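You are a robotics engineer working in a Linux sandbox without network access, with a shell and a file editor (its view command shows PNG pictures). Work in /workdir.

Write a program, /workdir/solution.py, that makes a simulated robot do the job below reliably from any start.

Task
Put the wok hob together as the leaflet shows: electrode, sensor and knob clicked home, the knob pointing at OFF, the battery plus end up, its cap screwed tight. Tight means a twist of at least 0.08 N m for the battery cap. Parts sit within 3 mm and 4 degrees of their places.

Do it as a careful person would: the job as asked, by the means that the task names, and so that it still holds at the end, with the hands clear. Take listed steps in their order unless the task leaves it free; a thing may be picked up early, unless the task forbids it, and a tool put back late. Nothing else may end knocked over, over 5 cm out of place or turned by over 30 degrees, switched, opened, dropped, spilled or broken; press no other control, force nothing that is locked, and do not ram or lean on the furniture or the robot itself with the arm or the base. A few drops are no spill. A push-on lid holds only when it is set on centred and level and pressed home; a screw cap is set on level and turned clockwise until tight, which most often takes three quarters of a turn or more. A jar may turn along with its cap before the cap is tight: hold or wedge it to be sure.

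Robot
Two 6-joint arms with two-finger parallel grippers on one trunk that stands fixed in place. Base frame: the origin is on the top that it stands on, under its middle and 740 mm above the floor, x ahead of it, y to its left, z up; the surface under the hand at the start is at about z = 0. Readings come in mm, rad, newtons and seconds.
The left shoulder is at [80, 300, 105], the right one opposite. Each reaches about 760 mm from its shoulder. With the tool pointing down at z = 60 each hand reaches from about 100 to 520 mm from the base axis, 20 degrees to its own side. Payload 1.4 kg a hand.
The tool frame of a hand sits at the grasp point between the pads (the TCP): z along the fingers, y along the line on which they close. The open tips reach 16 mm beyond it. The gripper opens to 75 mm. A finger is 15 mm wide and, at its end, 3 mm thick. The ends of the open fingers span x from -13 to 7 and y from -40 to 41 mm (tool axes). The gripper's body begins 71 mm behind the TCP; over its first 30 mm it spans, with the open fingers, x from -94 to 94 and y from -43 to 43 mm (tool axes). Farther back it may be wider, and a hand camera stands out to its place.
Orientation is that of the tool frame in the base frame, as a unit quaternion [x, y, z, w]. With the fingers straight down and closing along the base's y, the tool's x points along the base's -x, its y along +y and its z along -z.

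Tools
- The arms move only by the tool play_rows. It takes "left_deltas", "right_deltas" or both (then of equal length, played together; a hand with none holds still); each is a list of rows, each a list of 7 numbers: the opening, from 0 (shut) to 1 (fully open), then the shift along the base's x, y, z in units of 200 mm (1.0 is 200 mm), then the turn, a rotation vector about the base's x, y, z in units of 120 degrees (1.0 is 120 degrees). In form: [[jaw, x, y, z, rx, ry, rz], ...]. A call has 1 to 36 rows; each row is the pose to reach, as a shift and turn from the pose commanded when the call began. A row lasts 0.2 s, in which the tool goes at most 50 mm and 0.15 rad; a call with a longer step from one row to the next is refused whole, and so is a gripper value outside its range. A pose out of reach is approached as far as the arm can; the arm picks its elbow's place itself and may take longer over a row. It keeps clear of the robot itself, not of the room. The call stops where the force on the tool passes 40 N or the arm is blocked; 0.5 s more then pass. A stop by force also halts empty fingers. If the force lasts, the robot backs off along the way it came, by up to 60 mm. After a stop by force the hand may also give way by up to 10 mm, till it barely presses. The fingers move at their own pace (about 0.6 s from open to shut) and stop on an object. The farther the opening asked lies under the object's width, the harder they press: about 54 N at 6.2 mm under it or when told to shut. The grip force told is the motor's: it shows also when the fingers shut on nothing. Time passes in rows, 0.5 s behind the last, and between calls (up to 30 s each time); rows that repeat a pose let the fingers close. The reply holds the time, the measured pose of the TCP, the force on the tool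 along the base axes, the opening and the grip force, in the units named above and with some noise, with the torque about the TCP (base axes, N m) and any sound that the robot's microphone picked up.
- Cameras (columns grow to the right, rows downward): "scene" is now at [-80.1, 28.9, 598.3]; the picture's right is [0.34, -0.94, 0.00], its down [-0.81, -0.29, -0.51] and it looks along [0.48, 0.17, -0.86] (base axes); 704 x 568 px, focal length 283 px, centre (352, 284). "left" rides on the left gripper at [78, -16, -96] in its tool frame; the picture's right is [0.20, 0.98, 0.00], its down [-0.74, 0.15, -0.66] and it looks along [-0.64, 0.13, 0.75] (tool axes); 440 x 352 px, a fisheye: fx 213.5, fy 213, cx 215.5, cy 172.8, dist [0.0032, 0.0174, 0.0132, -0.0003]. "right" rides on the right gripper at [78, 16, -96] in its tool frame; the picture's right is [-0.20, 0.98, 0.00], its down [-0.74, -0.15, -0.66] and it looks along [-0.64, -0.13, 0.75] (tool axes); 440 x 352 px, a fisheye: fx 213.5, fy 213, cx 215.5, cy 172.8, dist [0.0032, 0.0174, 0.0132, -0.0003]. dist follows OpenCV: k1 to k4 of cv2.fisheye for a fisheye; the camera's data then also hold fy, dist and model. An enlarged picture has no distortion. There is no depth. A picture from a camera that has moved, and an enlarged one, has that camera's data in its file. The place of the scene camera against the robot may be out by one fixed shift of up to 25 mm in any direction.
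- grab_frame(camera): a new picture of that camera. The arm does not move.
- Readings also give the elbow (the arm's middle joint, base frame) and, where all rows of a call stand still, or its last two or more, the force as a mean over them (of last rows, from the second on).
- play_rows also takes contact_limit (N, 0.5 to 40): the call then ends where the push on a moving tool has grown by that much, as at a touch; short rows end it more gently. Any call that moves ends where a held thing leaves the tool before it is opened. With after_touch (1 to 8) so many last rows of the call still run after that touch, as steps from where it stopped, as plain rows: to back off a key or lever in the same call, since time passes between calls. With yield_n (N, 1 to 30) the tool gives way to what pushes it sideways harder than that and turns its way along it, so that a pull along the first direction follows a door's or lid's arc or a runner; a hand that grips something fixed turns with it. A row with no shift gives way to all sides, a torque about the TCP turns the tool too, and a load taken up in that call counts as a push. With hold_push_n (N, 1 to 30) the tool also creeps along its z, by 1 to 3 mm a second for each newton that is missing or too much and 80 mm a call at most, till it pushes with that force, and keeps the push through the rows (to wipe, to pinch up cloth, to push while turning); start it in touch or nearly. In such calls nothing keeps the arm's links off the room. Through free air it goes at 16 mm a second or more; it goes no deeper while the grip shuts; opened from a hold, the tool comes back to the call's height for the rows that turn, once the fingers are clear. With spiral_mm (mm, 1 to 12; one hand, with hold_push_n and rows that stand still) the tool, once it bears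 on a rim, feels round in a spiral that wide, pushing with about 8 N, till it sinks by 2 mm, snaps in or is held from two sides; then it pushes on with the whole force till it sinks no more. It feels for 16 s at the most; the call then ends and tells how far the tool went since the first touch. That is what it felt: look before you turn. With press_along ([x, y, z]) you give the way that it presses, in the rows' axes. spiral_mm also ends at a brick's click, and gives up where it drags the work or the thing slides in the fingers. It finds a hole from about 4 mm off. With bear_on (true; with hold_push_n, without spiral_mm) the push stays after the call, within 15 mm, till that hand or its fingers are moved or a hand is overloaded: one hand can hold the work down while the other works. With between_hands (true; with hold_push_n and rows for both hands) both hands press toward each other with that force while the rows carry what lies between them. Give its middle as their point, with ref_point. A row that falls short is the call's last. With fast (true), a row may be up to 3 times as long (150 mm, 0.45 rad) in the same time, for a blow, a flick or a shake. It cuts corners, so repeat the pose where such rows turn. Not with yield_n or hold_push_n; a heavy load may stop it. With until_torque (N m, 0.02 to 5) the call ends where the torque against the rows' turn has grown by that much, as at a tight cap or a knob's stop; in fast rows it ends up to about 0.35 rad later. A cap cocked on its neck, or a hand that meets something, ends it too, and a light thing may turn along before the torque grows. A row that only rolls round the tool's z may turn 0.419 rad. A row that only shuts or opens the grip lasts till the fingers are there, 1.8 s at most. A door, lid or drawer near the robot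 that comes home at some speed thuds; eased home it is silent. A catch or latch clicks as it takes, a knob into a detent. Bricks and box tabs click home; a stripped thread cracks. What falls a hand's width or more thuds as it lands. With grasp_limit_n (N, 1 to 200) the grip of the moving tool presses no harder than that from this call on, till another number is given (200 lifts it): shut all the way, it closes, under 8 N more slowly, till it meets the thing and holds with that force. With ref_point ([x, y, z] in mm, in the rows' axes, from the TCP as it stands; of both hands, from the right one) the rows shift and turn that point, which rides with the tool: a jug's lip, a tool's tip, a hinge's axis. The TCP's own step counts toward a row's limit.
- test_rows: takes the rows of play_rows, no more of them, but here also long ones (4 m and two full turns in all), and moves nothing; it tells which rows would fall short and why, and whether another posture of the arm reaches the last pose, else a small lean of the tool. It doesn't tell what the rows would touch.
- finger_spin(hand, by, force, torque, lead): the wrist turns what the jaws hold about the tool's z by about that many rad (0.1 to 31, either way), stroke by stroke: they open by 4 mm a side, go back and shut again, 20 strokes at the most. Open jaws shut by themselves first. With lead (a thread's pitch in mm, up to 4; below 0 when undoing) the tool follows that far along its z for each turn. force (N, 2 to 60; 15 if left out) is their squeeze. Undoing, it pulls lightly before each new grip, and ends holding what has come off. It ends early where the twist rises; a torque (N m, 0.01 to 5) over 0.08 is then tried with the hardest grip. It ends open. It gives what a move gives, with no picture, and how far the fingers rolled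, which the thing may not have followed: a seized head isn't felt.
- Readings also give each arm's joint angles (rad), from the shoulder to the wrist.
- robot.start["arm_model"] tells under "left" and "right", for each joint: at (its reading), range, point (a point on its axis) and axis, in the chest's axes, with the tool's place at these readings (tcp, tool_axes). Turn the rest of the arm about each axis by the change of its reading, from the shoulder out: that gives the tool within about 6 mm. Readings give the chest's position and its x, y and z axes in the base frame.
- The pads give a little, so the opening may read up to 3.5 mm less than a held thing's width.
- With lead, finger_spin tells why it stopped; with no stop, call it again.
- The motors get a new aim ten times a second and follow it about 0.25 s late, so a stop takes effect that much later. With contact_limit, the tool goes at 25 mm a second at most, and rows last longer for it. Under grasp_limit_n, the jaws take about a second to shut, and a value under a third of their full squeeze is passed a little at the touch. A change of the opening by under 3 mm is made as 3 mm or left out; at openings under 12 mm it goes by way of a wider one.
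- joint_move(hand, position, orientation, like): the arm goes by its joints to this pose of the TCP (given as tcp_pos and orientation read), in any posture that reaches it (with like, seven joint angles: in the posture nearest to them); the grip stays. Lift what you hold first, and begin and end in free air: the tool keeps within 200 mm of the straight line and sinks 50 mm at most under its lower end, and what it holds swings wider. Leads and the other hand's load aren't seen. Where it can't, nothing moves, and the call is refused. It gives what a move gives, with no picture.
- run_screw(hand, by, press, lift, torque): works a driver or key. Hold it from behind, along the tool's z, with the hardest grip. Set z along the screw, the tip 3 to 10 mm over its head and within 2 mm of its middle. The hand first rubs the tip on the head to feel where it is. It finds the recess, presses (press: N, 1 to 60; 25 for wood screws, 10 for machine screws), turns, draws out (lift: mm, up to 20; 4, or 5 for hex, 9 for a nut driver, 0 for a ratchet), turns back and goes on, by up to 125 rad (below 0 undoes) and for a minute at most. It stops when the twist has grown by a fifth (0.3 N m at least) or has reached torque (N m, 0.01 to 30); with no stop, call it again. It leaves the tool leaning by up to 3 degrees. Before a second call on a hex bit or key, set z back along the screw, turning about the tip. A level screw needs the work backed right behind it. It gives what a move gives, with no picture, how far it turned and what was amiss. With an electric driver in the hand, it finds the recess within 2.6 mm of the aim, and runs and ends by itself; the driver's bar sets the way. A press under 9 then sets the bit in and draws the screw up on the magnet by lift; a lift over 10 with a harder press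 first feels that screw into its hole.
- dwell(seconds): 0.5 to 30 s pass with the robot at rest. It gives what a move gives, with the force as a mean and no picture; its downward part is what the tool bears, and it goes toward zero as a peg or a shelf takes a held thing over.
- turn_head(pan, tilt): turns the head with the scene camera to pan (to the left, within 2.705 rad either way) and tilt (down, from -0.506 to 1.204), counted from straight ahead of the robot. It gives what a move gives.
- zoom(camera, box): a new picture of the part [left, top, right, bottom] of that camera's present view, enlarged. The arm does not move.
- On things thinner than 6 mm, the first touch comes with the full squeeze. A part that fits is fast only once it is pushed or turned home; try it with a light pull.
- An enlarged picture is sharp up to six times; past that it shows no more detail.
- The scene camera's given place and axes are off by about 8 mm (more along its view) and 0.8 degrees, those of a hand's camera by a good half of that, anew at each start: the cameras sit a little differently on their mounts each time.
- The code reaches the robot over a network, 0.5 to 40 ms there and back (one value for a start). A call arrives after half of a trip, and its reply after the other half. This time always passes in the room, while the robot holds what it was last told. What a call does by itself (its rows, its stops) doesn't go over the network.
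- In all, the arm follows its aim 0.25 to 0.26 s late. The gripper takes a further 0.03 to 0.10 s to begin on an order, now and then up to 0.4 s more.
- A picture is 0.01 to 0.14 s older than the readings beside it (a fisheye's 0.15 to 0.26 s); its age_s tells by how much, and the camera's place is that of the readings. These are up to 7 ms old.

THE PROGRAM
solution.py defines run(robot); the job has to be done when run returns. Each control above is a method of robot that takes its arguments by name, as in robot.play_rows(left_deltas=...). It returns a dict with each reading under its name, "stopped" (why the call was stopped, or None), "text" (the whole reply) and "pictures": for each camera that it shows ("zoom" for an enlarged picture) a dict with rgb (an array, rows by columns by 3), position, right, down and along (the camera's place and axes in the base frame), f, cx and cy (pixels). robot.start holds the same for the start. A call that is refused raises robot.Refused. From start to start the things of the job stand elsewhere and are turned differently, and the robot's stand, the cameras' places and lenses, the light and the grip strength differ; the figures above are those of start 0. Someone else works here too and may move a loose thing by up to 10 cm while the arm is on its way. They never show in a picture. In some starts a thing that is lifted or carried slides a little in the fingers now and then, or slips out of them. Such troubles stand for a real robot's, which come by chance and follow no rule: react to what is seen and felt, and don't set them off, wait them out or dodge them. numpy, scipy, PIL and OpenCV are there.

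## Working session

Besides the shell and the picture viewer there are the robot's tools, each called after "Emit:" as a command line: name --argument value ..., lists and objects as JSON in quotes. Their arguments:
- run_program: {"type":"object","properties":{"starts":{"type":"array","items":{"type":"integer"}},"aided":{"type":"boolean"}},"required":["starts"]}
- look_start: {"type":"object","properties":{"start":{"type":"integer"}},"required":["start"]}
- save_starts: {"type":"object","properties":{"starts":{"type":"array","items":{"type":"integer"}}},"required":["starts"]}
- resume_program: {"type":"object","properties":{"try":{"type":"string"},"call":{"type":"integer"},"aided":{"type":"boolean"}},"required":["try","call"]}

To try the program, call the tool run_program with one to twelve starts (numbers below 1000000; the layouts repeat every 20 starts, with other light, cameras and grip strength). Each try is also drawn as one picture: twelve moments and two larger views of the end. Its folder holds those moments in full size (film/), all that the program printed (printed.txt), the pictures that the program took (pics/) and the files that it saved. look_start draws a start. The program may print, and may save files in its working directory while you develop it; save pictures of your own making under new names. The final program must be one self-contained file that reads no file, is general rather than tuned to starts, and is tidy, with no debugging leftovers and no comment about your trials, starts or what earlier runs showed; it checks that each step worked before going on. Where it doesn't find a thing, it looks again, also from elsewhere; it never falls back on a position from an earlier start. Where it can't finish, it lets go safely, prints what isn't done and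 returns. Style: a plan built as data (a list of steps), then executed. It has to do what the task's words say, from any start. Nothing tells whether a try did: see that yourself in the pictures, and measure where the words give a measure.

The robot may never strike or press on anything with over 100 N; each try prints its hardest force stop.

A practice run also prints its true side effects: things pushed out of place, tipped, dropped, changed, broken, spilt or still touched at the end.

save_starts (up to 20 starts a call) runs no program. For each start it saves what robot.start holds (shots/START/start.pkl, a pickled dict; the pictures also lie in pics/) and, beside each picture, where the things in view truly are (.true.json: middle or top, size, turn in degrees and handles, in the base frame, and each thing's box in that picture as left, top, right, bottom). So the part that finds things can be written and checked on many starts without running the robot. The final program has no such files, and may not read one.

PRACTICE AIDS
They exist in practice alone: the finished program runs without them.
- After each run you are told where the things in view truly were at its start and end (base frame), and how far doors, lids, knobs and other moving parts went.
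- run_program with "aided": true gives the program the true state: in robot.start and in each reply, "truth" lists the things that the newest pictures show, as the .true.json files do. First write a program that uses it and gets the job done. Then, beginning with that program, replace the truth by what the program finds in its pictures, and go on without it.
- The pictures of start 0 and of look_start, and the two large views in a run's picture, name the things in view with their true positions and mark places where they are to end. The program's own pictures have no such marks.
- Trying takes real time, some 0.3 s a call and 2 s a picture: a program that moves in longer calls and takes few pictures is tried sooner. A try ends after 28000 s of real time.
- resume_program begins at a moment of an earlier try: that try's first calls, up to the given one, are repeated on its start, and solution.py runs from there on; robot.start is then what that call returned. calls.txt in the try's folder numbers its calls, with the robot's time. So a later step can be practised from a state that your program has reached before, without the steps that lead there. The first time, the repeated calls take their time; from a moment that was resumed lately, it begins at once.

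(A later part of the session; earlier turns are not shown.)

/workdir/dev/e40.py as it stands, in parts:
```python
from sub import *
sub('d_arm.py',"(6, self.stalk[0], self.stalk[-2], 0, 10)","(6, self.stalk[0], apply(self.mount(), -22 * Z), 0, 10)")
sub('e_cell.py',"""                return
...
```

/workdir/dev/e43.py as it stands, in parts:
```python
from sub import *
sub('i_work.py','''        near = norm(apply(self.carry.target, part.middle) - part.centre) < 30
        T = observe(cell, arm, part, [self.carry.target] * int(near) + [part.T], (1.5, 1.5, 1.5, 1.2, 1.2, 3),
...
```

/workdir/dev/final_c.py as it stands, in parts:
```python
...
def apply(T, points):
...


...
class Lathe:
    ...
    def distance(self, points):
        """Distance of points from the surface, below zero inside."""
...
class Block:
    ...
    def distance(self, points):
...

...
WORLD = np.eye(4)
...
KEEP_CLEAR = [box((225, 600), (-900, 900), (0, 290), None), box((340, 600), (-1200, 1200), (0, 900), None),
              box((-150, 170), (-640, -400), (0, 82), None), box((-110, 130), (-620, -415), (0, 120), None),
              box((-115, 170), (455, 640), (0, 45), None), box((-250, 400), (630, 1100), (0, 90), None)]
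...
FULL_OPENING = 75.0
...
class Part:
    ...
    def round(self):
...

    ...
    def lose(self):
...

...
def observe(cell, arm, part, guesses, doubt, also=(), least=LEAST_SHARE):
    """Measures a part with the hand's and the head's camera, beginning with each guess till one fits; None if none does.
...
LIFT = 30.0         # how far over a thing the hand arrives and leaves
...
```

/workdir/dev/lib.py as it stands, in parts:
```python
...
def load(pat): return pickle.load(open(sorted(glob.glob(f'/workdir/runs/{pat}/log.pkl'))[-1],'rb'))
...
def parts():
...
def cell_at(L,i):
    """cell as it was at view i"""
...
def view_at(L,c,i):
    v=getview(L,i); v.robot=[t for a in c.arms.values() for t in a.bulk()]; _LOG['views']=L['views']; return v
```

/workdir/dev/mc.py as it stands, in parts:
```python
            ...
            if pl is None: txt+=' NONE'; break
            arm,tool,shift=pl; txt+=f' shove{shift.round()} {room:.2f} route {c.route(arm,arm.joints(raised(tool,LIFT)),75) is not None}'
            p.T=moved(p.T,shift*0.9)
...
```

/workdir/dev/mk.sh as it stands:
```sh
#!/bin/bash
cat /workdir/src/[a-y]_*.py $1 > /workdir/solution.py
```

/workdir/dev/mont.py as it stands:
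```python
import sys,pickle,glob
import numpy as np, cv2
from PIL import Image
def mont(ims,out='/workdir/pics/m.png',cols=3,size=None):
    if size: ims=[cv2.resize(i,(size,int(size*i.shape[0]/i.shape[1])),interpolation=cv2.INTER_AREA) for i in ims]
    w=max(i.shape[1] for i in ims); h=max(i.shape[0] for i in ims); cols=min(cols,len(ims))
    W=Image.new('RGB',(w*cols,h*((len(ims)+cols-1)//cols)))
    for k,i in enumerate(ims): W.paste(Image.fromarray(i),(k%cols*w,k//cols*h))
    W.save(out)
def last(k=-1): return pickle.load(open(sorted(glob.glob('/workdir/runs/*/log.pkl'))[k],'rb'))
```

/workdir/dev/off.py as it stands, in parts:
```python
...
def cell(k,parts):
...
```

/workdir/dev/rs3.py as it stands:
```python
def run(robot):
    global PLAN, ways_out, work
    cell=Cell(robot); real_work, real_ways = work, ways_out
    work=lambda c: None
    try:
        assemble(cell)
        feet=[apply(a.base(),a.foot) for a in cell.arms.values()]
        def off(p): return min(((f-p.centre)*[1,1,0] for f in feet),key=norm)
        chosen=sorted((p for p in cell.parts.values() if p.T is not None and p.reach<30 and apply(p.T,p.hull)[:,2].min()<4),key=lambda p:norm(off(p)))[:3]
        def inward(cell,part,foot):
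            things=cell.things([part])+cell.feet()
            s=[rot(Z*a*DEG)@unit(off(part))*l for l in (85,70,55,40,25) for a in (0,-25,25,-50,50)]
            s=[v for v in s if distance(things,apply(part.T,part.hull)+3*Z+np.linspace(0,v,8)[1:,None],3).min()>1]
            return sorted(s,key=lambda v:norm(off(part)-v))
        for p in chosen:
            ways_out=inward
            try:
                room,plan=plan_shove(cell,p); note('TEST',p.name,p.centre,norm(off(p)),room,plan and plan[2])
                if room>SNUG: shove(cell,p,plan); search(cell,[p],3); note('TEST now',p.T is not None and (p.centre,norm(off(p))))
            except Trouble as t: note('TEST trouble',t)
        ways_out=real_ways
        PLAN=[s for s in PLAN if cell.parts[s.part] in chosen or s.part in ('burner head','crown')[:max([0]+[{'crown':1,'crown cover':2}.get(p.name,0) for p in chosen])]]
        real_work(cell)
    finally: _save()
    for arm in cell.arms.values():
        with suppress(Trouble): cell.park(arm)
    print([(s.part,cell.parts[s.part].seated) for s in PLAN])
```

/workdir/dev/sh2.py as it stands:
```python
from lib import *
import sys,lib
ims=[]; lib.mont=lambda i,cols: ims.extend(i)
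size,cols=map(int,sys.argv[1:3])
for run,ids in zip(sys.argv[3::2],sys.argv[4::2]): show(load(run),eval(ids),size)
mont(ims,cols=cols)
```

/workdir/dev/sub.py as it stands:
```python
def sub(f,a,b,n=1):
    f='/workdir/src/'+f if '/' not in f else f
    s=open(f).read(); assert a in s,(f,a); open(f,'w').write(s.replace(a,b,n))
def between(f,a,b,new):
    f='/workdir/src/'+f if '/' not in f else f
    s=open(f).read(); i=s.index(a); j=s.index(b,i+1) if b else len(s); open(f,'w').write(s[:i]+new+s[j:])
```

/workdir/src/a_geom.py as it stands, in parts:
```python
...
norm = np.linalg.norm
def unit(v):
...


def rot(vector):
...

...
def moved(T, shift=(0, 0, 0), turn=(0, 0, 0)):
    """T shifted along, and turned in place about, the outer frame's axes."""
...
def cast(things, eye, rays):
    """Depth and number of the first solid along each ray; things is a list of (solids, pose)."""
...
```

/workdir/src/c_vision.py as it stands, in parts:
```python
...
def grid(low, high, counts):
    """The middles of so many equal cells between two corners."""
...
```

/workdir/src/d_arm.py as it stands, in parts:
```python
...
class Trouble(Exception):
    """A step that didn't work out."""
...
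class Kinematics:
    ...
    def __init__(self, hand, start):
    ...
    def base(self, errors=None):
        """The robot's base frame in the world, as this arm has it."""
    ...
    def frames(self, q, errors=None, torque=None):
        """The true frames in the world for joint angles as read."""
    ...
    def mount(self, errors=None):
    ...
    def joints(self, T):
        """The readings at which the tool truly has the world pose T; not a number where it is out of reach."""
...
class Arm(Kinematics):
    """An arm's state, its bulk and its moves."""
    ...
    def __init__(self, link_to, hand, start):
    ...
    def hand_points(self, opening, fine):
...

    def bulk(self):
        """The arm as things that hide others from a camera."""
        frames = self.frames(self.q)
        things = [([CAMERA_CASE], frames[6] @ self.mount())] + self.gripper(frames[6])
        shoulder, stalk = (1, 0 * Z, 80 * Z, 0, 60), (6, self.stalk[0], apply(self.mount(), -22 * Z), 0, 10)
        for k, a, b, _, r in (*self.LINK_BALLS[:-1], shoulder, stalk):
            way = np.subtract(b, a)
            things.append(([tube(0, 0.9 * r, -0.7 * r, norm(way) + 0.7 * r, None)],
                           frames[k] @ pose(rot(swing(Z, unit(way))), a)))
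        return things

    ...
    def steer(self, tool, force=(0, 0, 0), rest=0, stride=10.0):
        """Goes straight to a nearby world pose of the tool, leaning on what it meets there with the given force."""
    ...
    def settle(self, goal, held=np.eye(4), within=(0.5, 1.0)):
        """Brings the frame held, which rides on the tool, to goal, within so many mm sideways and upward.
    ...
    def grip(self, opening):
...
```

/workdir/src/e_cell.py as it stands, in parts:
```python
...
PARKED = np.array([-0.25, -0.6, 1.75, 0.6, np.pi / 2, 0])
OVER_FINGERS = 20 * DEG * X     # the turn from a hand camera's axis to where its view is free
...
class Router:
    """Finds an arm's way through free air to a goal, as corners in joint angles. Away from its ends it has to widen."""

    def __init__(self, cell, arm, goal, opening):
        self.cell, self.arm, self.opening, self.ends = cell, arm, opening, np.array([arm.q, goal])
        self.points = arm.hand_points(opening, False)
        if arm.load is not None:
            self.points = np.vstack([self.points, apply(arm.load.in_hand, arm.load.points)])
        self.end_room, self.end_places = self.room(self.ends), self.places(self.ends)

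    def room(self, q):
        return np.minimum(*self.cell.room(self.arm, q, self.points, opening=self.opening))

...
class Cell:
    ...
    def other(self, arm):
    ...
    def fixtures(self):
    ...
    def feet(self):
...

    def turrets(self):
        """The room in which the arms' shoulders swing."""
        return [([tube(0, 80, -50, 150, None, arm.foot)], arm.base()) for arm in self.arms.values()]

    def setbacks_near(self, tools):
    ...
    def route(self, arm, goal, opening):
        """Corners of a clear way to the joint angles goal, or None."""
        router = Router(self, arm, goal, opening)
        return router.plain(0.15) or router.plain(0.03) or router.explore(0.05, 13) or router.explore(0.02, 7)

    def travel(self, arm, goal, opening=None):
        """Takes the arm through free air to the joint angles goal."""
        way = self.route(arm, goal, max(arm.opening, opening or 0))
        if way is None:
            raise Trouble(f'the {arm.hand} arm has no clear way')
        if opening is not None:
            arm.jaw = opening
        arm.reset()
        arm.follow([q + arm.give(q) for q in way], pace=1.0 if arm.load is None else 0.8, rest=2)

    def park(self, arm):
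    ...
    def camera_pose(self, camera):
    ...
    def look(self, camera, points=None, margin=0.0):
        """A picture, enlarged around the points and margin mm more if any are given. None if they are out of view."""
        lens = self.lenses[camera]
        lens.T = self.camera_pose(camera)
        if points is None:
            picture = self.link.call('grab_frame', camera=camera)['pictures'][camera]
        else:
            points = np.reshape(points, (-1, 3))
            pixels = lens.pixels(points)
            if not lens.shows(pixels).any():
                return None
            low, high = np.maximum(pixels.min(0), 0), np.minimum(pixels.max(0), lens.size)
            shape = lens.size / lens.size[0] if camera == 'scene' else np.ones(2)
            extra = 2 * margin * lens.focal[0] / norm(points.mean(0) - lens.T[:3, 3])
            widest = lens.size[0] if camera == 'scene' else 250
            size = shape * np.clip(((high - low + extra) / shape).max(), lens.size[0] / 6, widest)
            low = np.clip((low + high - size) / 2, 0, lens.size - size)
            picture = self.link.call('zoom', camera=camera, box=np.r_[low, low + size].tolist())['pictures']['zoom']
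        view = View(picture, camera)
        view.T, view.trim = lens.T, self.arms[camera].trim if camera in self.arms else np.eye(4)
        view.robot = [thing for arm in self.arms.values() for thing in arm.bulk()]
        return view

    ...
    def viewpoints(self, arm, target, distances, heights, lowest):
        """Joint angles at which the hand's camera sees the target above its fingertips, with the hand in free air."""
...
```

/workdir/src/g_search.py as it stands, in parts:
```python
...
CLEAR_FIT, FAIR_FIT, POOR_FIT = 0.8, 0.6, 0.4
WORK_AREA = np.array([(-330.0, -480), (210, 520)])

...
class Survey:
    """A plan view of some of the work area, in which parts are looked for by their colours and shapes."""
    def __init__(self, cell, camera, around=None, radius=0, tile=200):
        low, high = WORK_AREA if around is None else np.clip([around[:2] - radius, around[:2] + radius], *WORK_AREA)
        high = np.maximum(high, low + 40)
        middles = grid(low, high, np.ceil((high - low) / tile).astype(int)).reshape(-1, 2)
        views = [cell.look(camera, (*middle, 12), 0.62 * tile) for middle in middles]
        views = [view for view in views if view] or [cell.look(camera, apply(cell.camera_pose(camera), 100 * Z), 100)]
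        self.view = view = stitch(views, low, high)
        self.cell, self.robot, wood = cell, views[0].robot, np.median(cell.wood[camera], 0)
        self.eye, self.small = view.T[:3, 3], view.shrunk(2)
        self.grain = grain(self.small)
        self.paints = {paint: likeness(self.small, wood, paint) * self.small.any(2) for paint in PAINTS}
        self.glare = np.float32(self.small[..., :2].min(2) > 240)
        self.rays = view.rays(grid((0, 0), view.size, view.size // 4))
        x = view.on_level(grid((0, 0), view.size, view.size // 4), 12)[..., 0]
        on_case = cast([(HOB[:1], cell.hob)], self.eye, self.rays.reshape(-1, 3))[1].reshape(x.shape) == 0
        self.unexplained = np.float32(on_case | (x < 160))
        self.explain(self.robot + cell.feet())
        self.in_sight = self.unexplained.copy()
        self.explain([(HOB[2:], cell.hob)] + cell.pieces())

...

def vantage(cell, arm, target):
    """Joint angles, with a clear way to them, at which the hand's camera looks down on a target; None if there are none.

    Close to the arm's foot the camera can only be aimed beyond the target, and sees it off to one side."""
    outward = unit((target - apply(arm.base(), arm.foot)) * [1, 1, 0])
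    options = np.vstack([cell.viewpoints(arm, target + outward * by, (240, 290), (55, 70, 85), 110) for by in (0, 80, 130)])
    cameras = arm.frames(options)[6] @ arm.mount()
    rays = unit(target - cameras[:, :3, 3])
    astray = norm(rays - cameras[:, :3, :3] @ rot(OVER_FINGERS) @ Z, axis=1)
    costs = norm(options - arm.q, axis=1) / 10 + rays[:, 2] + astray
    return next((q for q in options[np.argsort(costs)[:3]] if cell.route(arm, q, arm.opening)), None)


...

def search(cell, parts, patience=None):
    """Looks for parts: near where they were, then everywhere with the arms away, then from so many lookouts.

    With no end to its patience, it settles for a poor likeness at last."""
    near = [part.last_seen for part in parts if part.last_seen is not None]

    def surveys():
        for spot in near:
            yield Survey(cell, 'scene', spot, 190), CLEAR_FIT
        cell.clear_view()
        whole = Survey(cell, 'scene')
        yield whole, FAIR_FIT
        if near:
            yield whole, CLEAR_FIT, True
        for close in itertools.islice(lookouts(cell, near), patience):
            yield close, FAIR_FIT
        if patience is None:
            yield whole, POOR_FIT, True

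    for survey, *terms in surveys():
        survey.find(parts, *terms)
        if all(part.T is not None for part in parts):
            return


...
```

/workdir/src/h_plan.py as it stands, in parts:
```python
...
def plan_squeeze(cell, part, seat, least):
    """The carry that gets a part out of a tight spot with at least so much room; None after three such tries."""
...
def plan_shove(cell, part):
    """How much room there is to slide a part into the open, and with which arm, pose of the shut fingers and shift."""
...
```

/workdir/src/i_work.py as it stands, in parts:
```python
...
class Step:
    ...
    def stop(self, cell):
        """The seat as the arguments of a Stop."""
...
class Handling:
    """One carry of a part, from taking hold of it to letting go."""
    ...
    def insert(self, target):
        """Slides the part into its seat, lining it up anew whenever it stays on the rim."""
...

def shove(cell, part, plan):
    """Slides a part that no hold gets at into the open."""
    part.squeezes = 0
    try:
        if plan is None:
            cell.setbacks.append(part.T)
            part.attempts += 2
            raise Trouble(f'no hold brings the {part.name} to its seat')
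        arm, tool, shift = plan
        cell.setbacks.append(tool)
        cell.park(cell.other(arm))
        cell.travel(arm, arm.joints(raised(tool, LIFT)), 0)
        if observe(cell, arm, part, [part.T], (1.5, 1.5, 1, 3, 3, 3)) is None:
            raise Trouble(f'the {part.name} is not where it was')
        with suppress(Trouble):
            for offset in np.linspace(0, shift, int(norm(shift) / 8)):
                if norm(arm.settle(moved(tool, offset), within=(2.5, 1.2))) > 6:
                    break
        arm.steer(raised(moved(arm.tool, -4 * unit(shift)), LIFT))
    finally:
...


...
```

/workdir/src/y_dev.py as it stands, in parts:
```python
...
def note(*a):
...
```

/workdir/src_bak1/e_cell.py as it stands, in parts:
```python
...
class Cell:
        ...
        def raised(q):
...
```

View /workdir/pics/m.png

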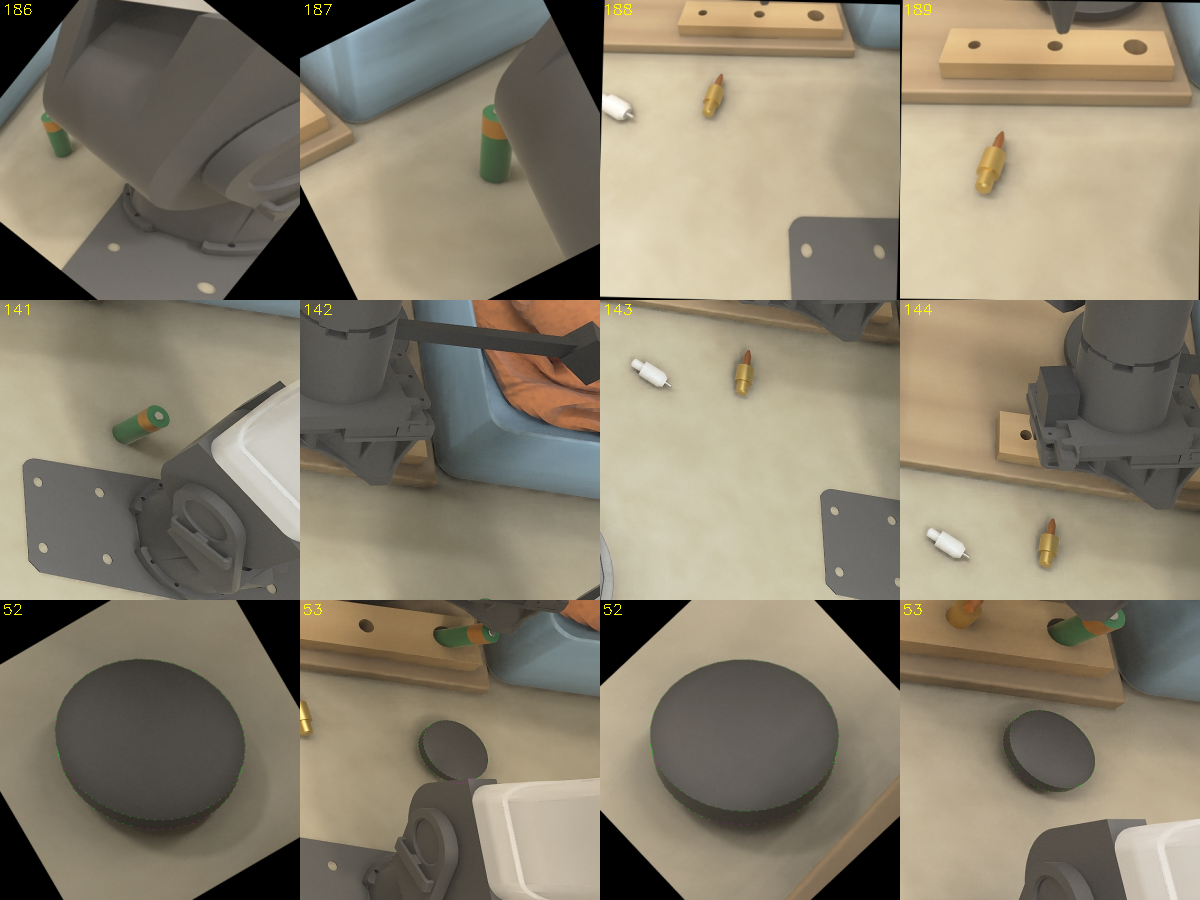

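```bash
cd /workdir/dev; grep -E 'found crown cover' ../runs/042_start150/notes.txt ../runs/043_start167/notes.txt | head -3; grep -E 'found battery [0-9]' ../runs/048_start1{50,67}/notes.txt | cut -c1-200; python - <<'E'
from lib import *
for run in ('048_start150','048_start167'):
    L=load(run); c=cell_at(L,53); a=c.arms['right']; print(a.tool, a.opening, a.q)
    n=L['views'][53]['call']
    for k in (n-3,n,n+1):
        x=L['calls'][k]; print(x['name'],np.array(x['kw'].get('right_deltas'))[-5:].round(3).tolist(),x['r']['right_tcp_pos'],x['r']['right_force'],x['r']['right_ft_torque'],x['r']['right_joint angles'])
    pts=apply(a.tool,a.hand_points(0,True))
    for nm,th in [(k,[(p.solids,p.T)]) for k,p in c.parts.items() if p.T is not None]+[('keep',[(KEEP_CLEAR,WORLD)]),('fix',c.fixtures())]:
        d=[distance(th,pts-Z*dz,60).min() for dz in (0,15,30)]
        if min(d)<30: print(nm,np.round(d))
E
```

```text
../runs/042_start150/notes.txt:[102s c66 v46] found crown cover 2 0.76 [-205.08 -365.47    8.  ] 0.10 true None
../runs/043_start167/notes.txt:[103s c66 v46] found crown cover 0 1.01 [-187.99 -354.4     7.99] 0.16 true None
../runs/048_start150/notes.txt:[76s c66 v46] found battery 0 1.05 [-124.95 -365.6    37.29] 0.77 true (array([-125., -365.,   37.]), -90.0, 0, [12.0, 63.0])
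../runs/048_start167/notes.txt:[80s c66 v46] found battery 0 1.08 [-124.94 -365.53   37.29] 0.76 true (array([-125., -365.,   37.]), -90.0, 0, [12.0, 63.0])
[[  -0.14   -0.98   -0.11 -137.57]
 [  -0.96    0.17   -0.2  -378.35]
 [   0.22    0.08   -0.97   74.44]
 [   0.      0.      0.      1.  ]] 0.0 [ 0.15 -0.16  2.24  1.24  1.77 -1.28]
play_rows [[0.0, 0.108, -0.057, -0.575, -0.026, 0.269, 1.249], [0.0, 0.069, -0.061, -0.6, 0.0, 0.281, 1.282], [0.0, 0.049, -0.063, -0.611, 0.014, 0.288, 1.298], [0.0, 0.049, -0.063, -0.611, 0.014, 0.288, 1.298], [0.0, 0.049, -0.063, -0.611, 0.014, 0.288, 1.298]] [236.2, -349.2, 76.2] [4.2, 5.5, 24.0] [0.3, -0.22, -0.05] [0.148, -0.159, 0.0, 2.239, 1.244, 1.773, -1.276]
play_rows [[0.0, -0.014, 0.002, -0.039, 0.0, 0.001, 0.0], [0.0, -0.028, 0.004, -0.078, 0.001, 0.001, 0.0], [0.0, -0.042, 0.007, -0.116, 0.001, 0.002, 0.0], [0.0, -0.057, 0.009, -0.155, 0.001, 0.003, 0.001]] [234.3, -353.3, 78.9] [-1.7, -0.1, -0.6] [-0.03, 0.0, -0.02] [0.168, -0.166, 0.0, 2.251, 1.25, 1.82, -1.265]
play_rows [[0.0, 0.008, -0.002, 0.037, 0.0, -0.0, -0.0], [0.0, 0.015, -0.004, 0.075, 0.0, -0.0, -0.0], [0.0, 0.023, -0.006, 0.112, 0.0, -0.0, -0.0], [0.0, 0.03, -0.008, 0.149, 0.0, -0.0, -0.0]] [242.9, -352.1, 105.4] [-1.3, 1.3, -1.4] [-0.03, -0.04, -0.01] [0.154, -0.164, 0.0, 2.135, 1.353, 1.803, -1.279]
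battery [ 3. -1. -4.]
keep [14. 14. 14.]
fix [32. 17.  2.]
[[   0.1    -0.98   -0.19 -136.11]
 [  -0.99   -0.08   -0.08 -358.96]
 [   0.07    0.2    -0.98   73.14]
 [   0.      0.      0.      1.  ]] 0.0 [ 0.12 -0.21  2.25  1.27  1.58 -1.51]
play_rows [[0.0, 0.19, 0.024, -0.335, 0.003, 0.16, 1.193], [0.0, 0.117, 0.034, -0.431, 0.056, 0.168, 1.197], [0.0, 0.076, 0.039, -0.475, 0.083, 0.172, 1.197], [0.0, 0.076, 0.039, -0.475, 0.083, 0.172, 1.197], [0.0, 0.076, 0.039, -0.475, 0.083, 0.172, 1.197]] [233.7, -325.3, 69.8] [1.8, 1.9, 23.3] [-0.11, -0.02, -0.03] [0.117, -0.208, 0.0, 2.248, 1.265, 1.581, -1.51]
play_rows [[0.0, -0.018, -0.002, -0.039, 0.0, 0.001, 0.0], [0.0, -0.035, -0.004, -0.079, 0.0, 0.001, 0.001], [0.0, -0.053, -0.006, -0.118, 0.0, 0.002, 0.001], [0.0, -0.07, -0.008, -0.158, 0.0, 0.002, 0.001]] [220.1, -333.7, 70.4] [-0.6, 0.7, -0.4] [-0.08, 0.07, -0.09] [0.112, -0.213, 0.0, 2.267, 1.304, 1.616, -1.506]
play_rows [[0.0, 0.014, 0.001, 0.036, -0.0, -0.0, -0.0], [0.0, 0.029, 0.003, 0.072, -0.0, -0.0, -0.0], [0.0, 0.043, 0.004, 0.109, -0.0, -0.0, -0.0], [0.0, 0.058, 0.005, 0.145, -0.0, -0.0, -0.0]] [240.4, -329.9, 96.6] [-1.1, 0.1, -2.0] [-0.04, -0.04, 0.02] [0.108, -0.192, 0.0, 2.135, 1.374, 1.602, -1.515]
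sensor [31. 20.  7.]
crown cover [51. 39. 30.]
battery [ 4. -0. -3.]
keep [35. 32. 17.]
fix [31. 16.  1.]
```

```bash
cd /workdir/dev; awk '/ v224\]/{f=1} f' ../runs/048_start167/notes.txt | grep -vE 'measure|HOB|STATE| h |  F ' | cut -c1-170 | head -70; python sh2.py 300 4 048_start167 '254,256,257,258,261,262,277,279,292,294'; grep -n "route(" ../src/*.py
```

```text
[737s c505 v224] PUT crown cover [0.96 0.43 0.15 0.  ] (array([ 35.,   0., 133.]), 99.0, 0, [125.0, 141.0])
[751s c509 v228] squeeze left 38 -1.15
[752s c509 v228] squeeze left 11 -1.42
[753s c509 v228] squeeze right 38 -2.55
[754s c509 v228] squeeze right 11 -1.43
[756s c509 v228] SHOVE knob left [ 47.63 -27.5    0.  ] -6.23
[757s c509 v228] SHOVE knob right [ 47.63 -27.5    0.  ] -6.28
[758s c509 v228] SHOVE knob left [ 53.13 -14.24   0.  ] -6.68
[760s c509 v228] SHOVE knob right [ 53.13 -14.24   0.  ] -6.32
[762s c509 v228] SHOVE knob left [ 38.89 -38.89   0.  ] -5.18
[763s c509 v228] SHOVE knob right [ 38.89 -38.89   0.  ] -5.35
[765s c509 v228] SHOVE knob left [55.  0.  0.] -6.52
[766s c509 v228] SHOVE knob right [55.  0.  0.] -6.31
[768s c509 v228] SHOVE knob left [ 27.5  -47.63   0.  ] -2.73
[769s c509 v228] SHOVE knob right [ 27.5  -47.63   0.  ] -3.39
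[771s c509 v228] SHOVE knob left [53.13 14.24  0.  ] -6.59
[773s c509 v228] SHOVE knob right [53.13 14.24  0.  ] -6.38
[775s c509 v228] SHOVE knob left [ 14.24 -53.13   0.  ] -0.89
[776s c509 v228] SHOVE knob right [ 14.24 -53.13   0.  ] -2.57
[778s c509 v228] SHOVE knob left [47.63 27.5   0.  ] -6.23
[779s c509 v228] SHOVE knob right [47.63 27.5   0.  ] -6.23
[781s c509 v228] SHOVE knob left [ -0. -55.   0.] -0.61
[783s c509 v228] SHOVE knob right [ -0. -55.   0.] -1.51
[784s c509 v228] SHOVE knob left [38.89 38.89  0.  ] -5.33
[785s c509 v228] SHOVE knob right [38.89 38.89  0.  ] -5.33
[787s c509 v228] SHOVE knob left [ 21.65 -12.5    0.  ] -6.22
[788s c509 v228] SHOVE knob right [ 21.65 -12.5    0.  ] -6.28
[789s c509 v228] SHOVE knob left [24.15 -6.47  0.  ] -6.52
[790s c509 v228] SHOVE knob right [24.15 -6.47  0.  ] -6.32
[792s c509 v228] SHOVE knob left [27.5  47.63  0.  ] -2.72
[793s c509 v228] SHOVE knob right [27.5  47.63  0.  ] -3.23
[795s c509 v228] SHOVE knob left [ 17.68 -17.68   0.  ] -5.16
[796s c509 v228] SHOVE knob right [ 17.68 -17.68   0.  ] -5.35
[797s c509 v228] SHOVE knob left [25.  0.  0.] -6.56
[798s c509 v228] SHOVE knob right [25.  0.  0.] -6.34
[800s c509 v228] SHOVE knob left [ 12.5  -21.65   0.  ] -2.70
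[801s c509 v228] SHOVE knob right [ 12.5  -21.65   0.  ] -3.44
[802s c509 v228] SHOVE knob left [24.15  6.47  0.  ] -6.58
[803s c509 v228] SHOVE knob right [24.15  6.47  0.  ] -6.26
[806s c509 v228] SHOVE knob left [  6.47 -24.15   0.  ] -0.63
[807s c509 v228] SHOVE knob right [  6.47 -24.15   0.  ] -2.61
[808s c509 v228] SHOVE knob left [21.65 12.5   0.  ] -6.28
[809s c509 v228] SHOVE knob right [21.65 12.5   0.  ] -6.25
[812s c509 v228] SHOVE knob left [ -0. -25.   0.] -0.40
[813s c509 v228] SHOVE knob right [ -0. -25.   0.] -1.51
[815s c509 v228] SHOVE knob left [14.24 53.13  0.  ] -0.60
[817s c509 v228] SHOVE knob right [14.24 53.13  0.  ] -0.73
[818s c509 v228] SHOVE knob left [17.68 17.68  0.  ] -5.25
[819s c509 v228] SHOVE knob right [17.68 17.68  0.  ] -5.32
[820s c509 v228] SHOVE knob left [12.5  21.65  0.  ] -2.74
[822s c509 v228] SHOVE knob right [12.5  21.65  0.  ] -2.61
[824s c509 v228] SHOVE knob left [ 0. 55.  0.] -0.40
[825s c509 v228] SHOVE knob right [ 0. 55.  0.] -1.36
[828s c509 v228] SHOVE knob left [ 6.47 24.15  0.  ] -0.66
[829s c509 v228] SHOVE knob right [ 6.47 24.15  0.  ] -0.66
[830s c509 v228] squeeze left 38 -1.15
[831s c509 v228] squeeze left 11 -1.42
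[832s c509 v228] squeeze right 38 -2.55
[833s c509 v228] squeeze right 11 -1.43
[874s c519 v230] settle 5 [1.55 0.47 0.37] [-0.21 -0.24  0.  ]
[875s c520 v230] settle 0 [ 1.46 -1.93 -0.15] [-0.66 -0.14  0.23]
[877s c522 v230] settle 1 [ 1.79 -0.83 -0.59] [-0.33 -0.15  0.31]
[886s c530 v237] found knob 0 1.15 [-255.59  224.15   13.47] 0.43 true (array([-255.,  224.,   13.]), 2.0, 0, [0.0, 27.0])
[893s c530 v237] squeeze left 38 -0.75
[893s c530 v237] squeeze left 11 -1.23
[894s c530 v237] squeeze right 38 -0.94
[895s c530 v237] squeeze right 11 -0.68
[896s c530 v237] SHOVE knob left [ 38.89 -38.89   0.  ] -5.33
[898s c530 v237] SHOVE knob right [ 38.89 -38.89   0.  ] -5.43
[899s c530 v237] SHOVE knob left [ 47.63 -27.5    0.  ] -6.22
../src/e_cell.py:173:    def route(self, arm, goal, opening):
../src/e_cell.py:180:        way = self.route(arm, goal, max(arm.opening, opening or 0))
../src/e_cell.py:192:            if self.route(arm, PARKED, arm.opening):
../src/e_cell.py:358:            if self.route(arm, q, FULL_OPENING) is None:
../src/g_search.py:191:    return next((q for q in options[np.argsort(costs)[:3]] if cell.route(arm, q, arm.opening)), None)
```

View /workdir/pics/m.png

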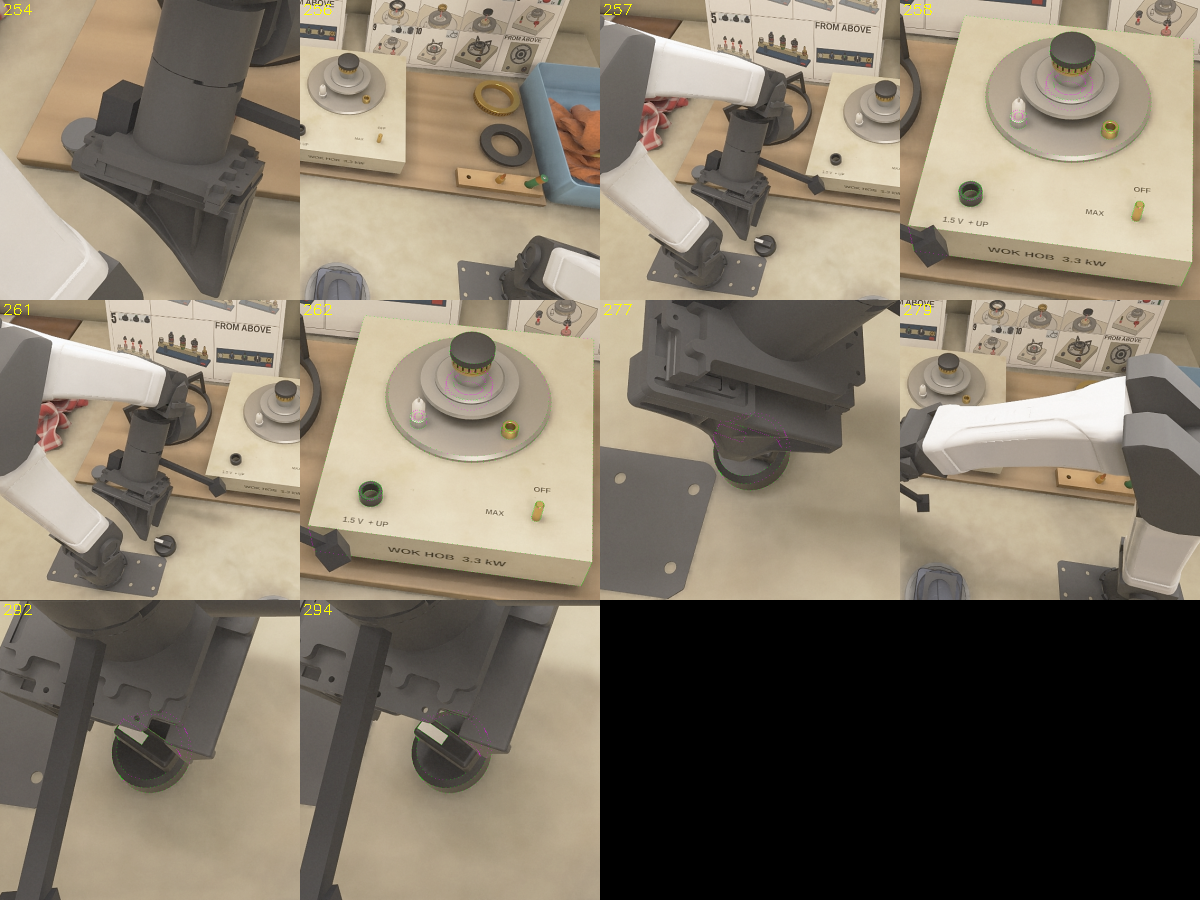

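```bash
cd /workdir/dev; python - <<'E'
from sub import *
sub('e_cell.py','''    def __init__(self, cell, arm, goal, opening):
        self.cell, self.arm, self.opening, self.ends = cell, arm, opening, np.array([arm.q, goal])
        self.points = arm.hand_points(opening, False)''','''    def __init__(self, cell, arm, goal):
        self.cell, self.arm, self.ends = cell, arm, np.array([arm.q, goal])
        self.points = arm.hand_points(arm.opening, False)''')
sub('e_cell.py','self.points, opening=self.opening))','self.points, opening=self.arm.opening))')
sub('e_cell.py','def route(self, arm, goal, opening):','def route(self, arm, goal):')
sub('e_cell.py','Router(self, arm, goal, opening)','Router(self, arm, goal)')
sub('e_cell.py','''        """Takes the arm through free air to the joint angles goal."""
        way = self.route(arm, goal, max(arm.opening, opening or 0))
        if way is None:
            raise Trouble(f'the {arm.hand} arm has no clear way')
        if opening is not None:
            arm.jaw = opening
''','''        """Sets the fingers to the opening, if one is given, and takes the arm through free air to the joint angles goal."""
        if opening is not None:
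            arm.grip(opening)
        way = self.route(arm, goal)
        if way is None:
            raise Trouble(f'the {arm.hand} arm has no clear way')
''')
sub('e_cell.py','self.route(arm, PARKED, arm.opening)','self.route(arm, PARKED)')
sub('e_cell.py','self.route(arm, q, FULL_OPENING)','self.route(arm, q)')
sub('d_arm.py','''    def bulk(self):
        """The arm as things that hide others from a camera."""''','''    def bulk(self, ample=True):
        """The arm as things that hide others from a camera; if ample, with all that its square shoulder may hide."""''')
sub('d_arm.py','''in (*self.LINK_BALLS[:-1], shoulder, stalk):''','''in [*self.LINK_BALLS[:-1], stalk] + [shoulder] * ample:''')
sub('g_search.py','''        self.cell, self.robot, wood = cell, views[0].robot, np.median(cell.wood[camera], 0)
''','''        self.cell, self.robot, wood = cell, cell.bulk(ample=False), np.median(cell.wood[camera], 0)
''')
sub('e_cell.py','''        view.robot = [thing for arm in self.arms.values() for thing in arm.bulk()]
''','''        view.robot = self.bulk()
''')
sub('e_cell.py','''    def turrets(self):''','''    def bulk(self, ample=True):
        return [thing for arm in self.arms.values() for thing in arm.bulk(ample)]

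    def turrets(self):''')
sub('d_arm.py','def bulk(self, ample=True):','def bulk(self, ample):')
between('g_search.py','def vantage(','def search(','''def hidden(things, eye, points):
    return cast(things, eye, unit(points - eye))[0] < norm(points - eye, axis=1)


def vantage(cell, arm, target, points):
    """Joint angles, with a clear way to them, at which the hand's camera looks down on a target and the points around it.

    Close to the arm's foot the camera can only be aimed beyond the target, and sees it off to one side."""
    outward = unit((target - apply(arm.base(), arm.foot)) * [1, 1, 0])
    options = np.vstack([cell.viewpoints(arm, target + outward * by, (240, 290), (55, 70, 85), 110) for by in (0, 80, 130)])
    tools = arm.frames(options)[6]
    cameras = tools @ arm.mount()
    rays = unit(target - cameras[:, :3, 3])
    astray = norm(rays - cameras[:, :3, :3] @ rot(OVER_FINGERS) @ Z, axis=1)
    unseen = np.array([hidden(cell.fixtures() + cell.turrets(), eye, points).mean() for eye in cameras[:, :3, 3]])
    costs = norm(options - arm.q, axis=1) / 10 + rays[:, 2] + astray + 2 * unseen + cell.setbacks_near(tools)
    return next((q for q in options[np.argsort(costs)[:3]] if cell.route(arm, q)), None)


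def lookouts(cell, near):
    """Brings the hands' cameras over the work area, first where the head camera doesn't see, and surveys from there."""
    points = np.insert(grid((-300, -460), (150, 480), (18, 37)).reshape(-1, 2), 2, 14, axis=1)
    things = cell.things() + cell.bulk(ample=False)
    points = points[distance(things + cell.feet() + [(KEEP_CLEAR, WORLD)], points + 20 * Z, 20) > 12]
    urge = hidden(things + cell.turrets(), cell.camera_pose('scene')[:3, 3], points) * np.where(points[:, 0] < -130, 1, 0.3)
    urge = (urge + 0.01) * (1 + 5 * sum(norm(points - p, axis=1) < 130 for p in near))
    close = norm(points[:, None] - points, axis=2) < 85
    while urge.any():
        group = close[np.argmax(close @ urge)] & (urge > 0)
        target, again = np.average(points[group], 0, urge[group]), False
        for arm in sorted(cell.arms.values(), key=lambda a: norm(apply(a.base(), a.foot) - target)):
            cell.park(cell.other(arm))
            q = vantage(cell, arm, target, points[group])
            note('LOOKOUT', arm.hand, target, q is not None)  # dev
            if q is not None:
                cell.travel(arm, q)
                yield Survey(cell, arm.hand, target, 125, 125)
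                cell.setbacks.append(arm.tool)
                again = hidden(cell.fixtures() + cell.bulk(), cell.camera_pose(arm.hand)[:3, 3], points[group])
                break
        urge[group] *= 0.3 * (again & (urge[group] > 1))


''')
sub('g_search.py','WORK_AREA = np.array([(-330.0, -480), (210, 520)])','WORK_AREA = np.array([(-330.0, -480), (210, 520)])')
between('i_work.py','def shove(cell, part, plan):',None,'''def shove(cell, part, arm, tool, shift):
    """Slides a part by a shift with the shut fingers, beginning at a pose of the tool behind it."""
    cell.setbacks.append(tool)
    cell.park(cell.other(arm))
    cell.travel(arm, arm.joints(raised(tool, LIFT)), 0)
    T = observe(cell, arm, part, [part.T], (1.5, 1.5, 1, 3, 3, 3))
    part.lose()
    if T is None:
        raise Trouble(f'the {part.name} is not where it was')
    with suppress(Trouble):
        for offset in np.linspace(0, shift, int(norm(shift) / 8)):
            if norm(arm.settle(moved(tool, offset), within=(2.5, 1.2))) > 6:
                break
    arm.steer(raised(moved(arm.tool, -4 * unit(shift)), LIFT))


def dislodge(cell, step):
    """Gets a step's part out of a tight spot: by a shove if there is room for one, or else with a cramped hold."""
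    part = cell.parts[step.part]
    room, plan = plan_shove(cell, part)
    carry = room < SNUG and plan_squeeze(cell, part, step.stop(cell), CRAMPED)
    if carry:
        return Handling(cell, step, carry).run()
    part.squeezes = 0
    if plan:
        return shove(cell, part, *plan)
    cell.setbacks.append(part.T)
    part.attempts += 2
    part.lose()
    raise Trouble(f'no hold brings the {part.name} to its seat')


''')
E
grep -n "WORK_AREA" ../src/*.py; grep -n "def cast" -A22 ../src/a_geom.py; grep -n "def peaks" -A8 ../src/c_vision.py; sed -i 's/a.bulk()/a.bulk(True)/' lib.py; sed -i 's/raised(tool,LIFT)),75)/raised(tool,LIFT)))/' mc.py; sed -i 's/shove(cell,p,plan)/shove(cell,p,*plan)/' rs3.py
```

```text
../src/g_search.py:10:WORK_AREA = np.array([(-330.0, -480), (210, 520)])
../src/g_search.py:26:        low, high = WORK_AREA if around is None else np.clip([around[:2] - radius, around[:2] + radius], *WORK_AREA)
241:def cast(things, eye, rays):
242-    """Depth and number of the first solid along each ray; things is a list of (solids, pose)."""
243-    depth, which = np.full(len(rays), np.inf), np.full(len(rays), -1)
244-    for number, (solid, T) in enumerate((s, T) for solids, T in things for s in solids):
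245-        to = apply(T, solid.centre) - eye
246-        beyond = to @ to - solid.reach ** 2
247-        near = np.flatnonzero(rays @ to > (np.sqrt(beyond) if beyond > 0 else -np.inf))
248-        if len(near):
249-            t = solid.hit(apply(inv(T), eye), rays[near] @ T[:3, :3])
250-            closer = t < depth[near]
251-            depth[near[closer]], which[near[closer]] = t[closer], number
252-    return depth, which
253-
254-
98:def peaks(score, apart):
99-    """The pixels at which a map is highest within so many pixels, the highest first."""
100-    v, u = np.nonzero(score == cv2.dilate(score, np.ones((2 * apart + 1, 2 * apart + 1))))
101-    return np.stack([u, v], 1)[np.argsort(-score[v, u])]
102-
103-
104-class Trace:
105-    """The edges of some solids that a view shows, and the picture's edges that lie near them."""
106-
```

```bash
cd /workdir/dev; python - <<'E'
from sub import *
sub('g_search.py','''WORK_AREA = np.array([(-330.0, -480), (210, 520)])
''','''WORK_AREA = np.array([(-330.0, -480), (210, 520)])
OUTSKIRTS = WORK_AREA + [(-20, -100), (0, 100)]
''')
sub('g_search.py','around[:2] + radius], *WORK_AREA)','around[:2] + radius], *OUTSKIRTS)')
sub('g_search.py','grid((-300, -460), (150, 480), (18, 37))','grid((-300, -510), (150, 530), (18, 41))')
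E
python - <<'E'
from lib import *
import lib
for run,i,near in (('048_start161',165,[np.array([-251.,-401,25])]),('047_start175',17,[np.array([-171.,-311,6])]),('042_start152',40,[])):
    L=load(run); c=cell_at(L,i); print(run,[apply(a.base(),a.foot).round() for a in c.arms.values()])
    Q={h:a.q for h,a in c.arms.items()}; old=Arm.q; Arm.q=property(lambda s:Q[s.hand])
    c.travel=lambda arm,q,o=None: Q.__setitem__(arm.hand,q); S=lib.Survey; lib.Survey=lambda c,h,t,*a:(h,t.round(),c.camera_pose(h)[:3,3].round()); lib.note=lambda *a: None if a[-1] else print('  none',a[1],a[2].round())
    t=time.time()
    for n,s in enumerate(lookouts(c,near)):
        if n<9: print(n,*s)
    print(n,time.time()-t); Arm.q=old; lib.Survey=S
E
```

```text
048_start161 [array([-305.,  171.,   -1.]), array([-306., -428.,   -2.])]
0 right [-203. -452.   14.] [-169. -516.  287.]
1 right [-213. -354.   14.] [-192. -376.  240.]
2 left [-235.  268.   14.] [-251.  280.  240.]
3 right [-288. -497.   14.] [-226. -504.  240.]
4 left [-249.  138.   14.] [-256.   71.  240.]
5 right [ -18. -288.   14.] [ -31. -309.  303.]
6 left [-283.  368.   14.] [-272.  350.  253.]
7 right [-286. -364.   14.] [-325. -341.  240.]
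8 left [ 92. 339.  14.] [ 68. 331. 303.]
26 8.099872350692749
047_start175 [array([-323.,  324.,    0.]), array([-332., -286.,    2.])]
0 right [-241. -365.   14.] [-221. -346.  240.]
1 left [-242.  414.   14.] [-251.  420.  240.]
2 right [-238. -253.   14.] [-239. -198.  240.]
3 left [-260.  296.   14.] [-224.  243.  240.]
4 right [-274. -463.   14.] [-337. -411.  240.]
5 right [ -14. -147.   14.] [ -24. -165.  253.]
6 left [-59. 263.  14.] [-79. 256. 253.]
7 left [ 77. 385.  14.] [ 53. 394. 303.]
8 left [-277.  493.   14.] [-236.  422.  240.]
24 6.347771406173706
042_start152 [array([-307.,   70.,   -1.]), array([-292., -536.,   -4.])]
0 left [-213.  314.   14.] [-216.  294.  253.]
1 left [-211.  452.   14.] [-207.  432.  253.]
2 left [-208.  191.   14.] [-290.  191.  240.]
3 left [-75. 367.  14.] [-91. 354. 253.]
4 left [-10. 228.  14.] [-26. 242. 253.]
5 left [-253.   51.   14.] [-144.   90.  240.]
6 left [-117.  210.   14.] [-127.  192.  253.]
7 left [-143.  503.   14.] [-139.  482.  253.]
8 right [-259. -474.   14.] [-304. -404.  240.]
28 7.37877082824707
```

```bash
cd /workdir/dev; rm -rf ../src_bak12; cp -r ../src ../src_bak12; ./mk.sh rs3.py; python -m py_compile ../solution.py && echo ok; rm -rf ../__pycache__; df -h /workdir | tail -1
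```

```text
ok
/dev/vda        252G   17G   65G  21% /
```

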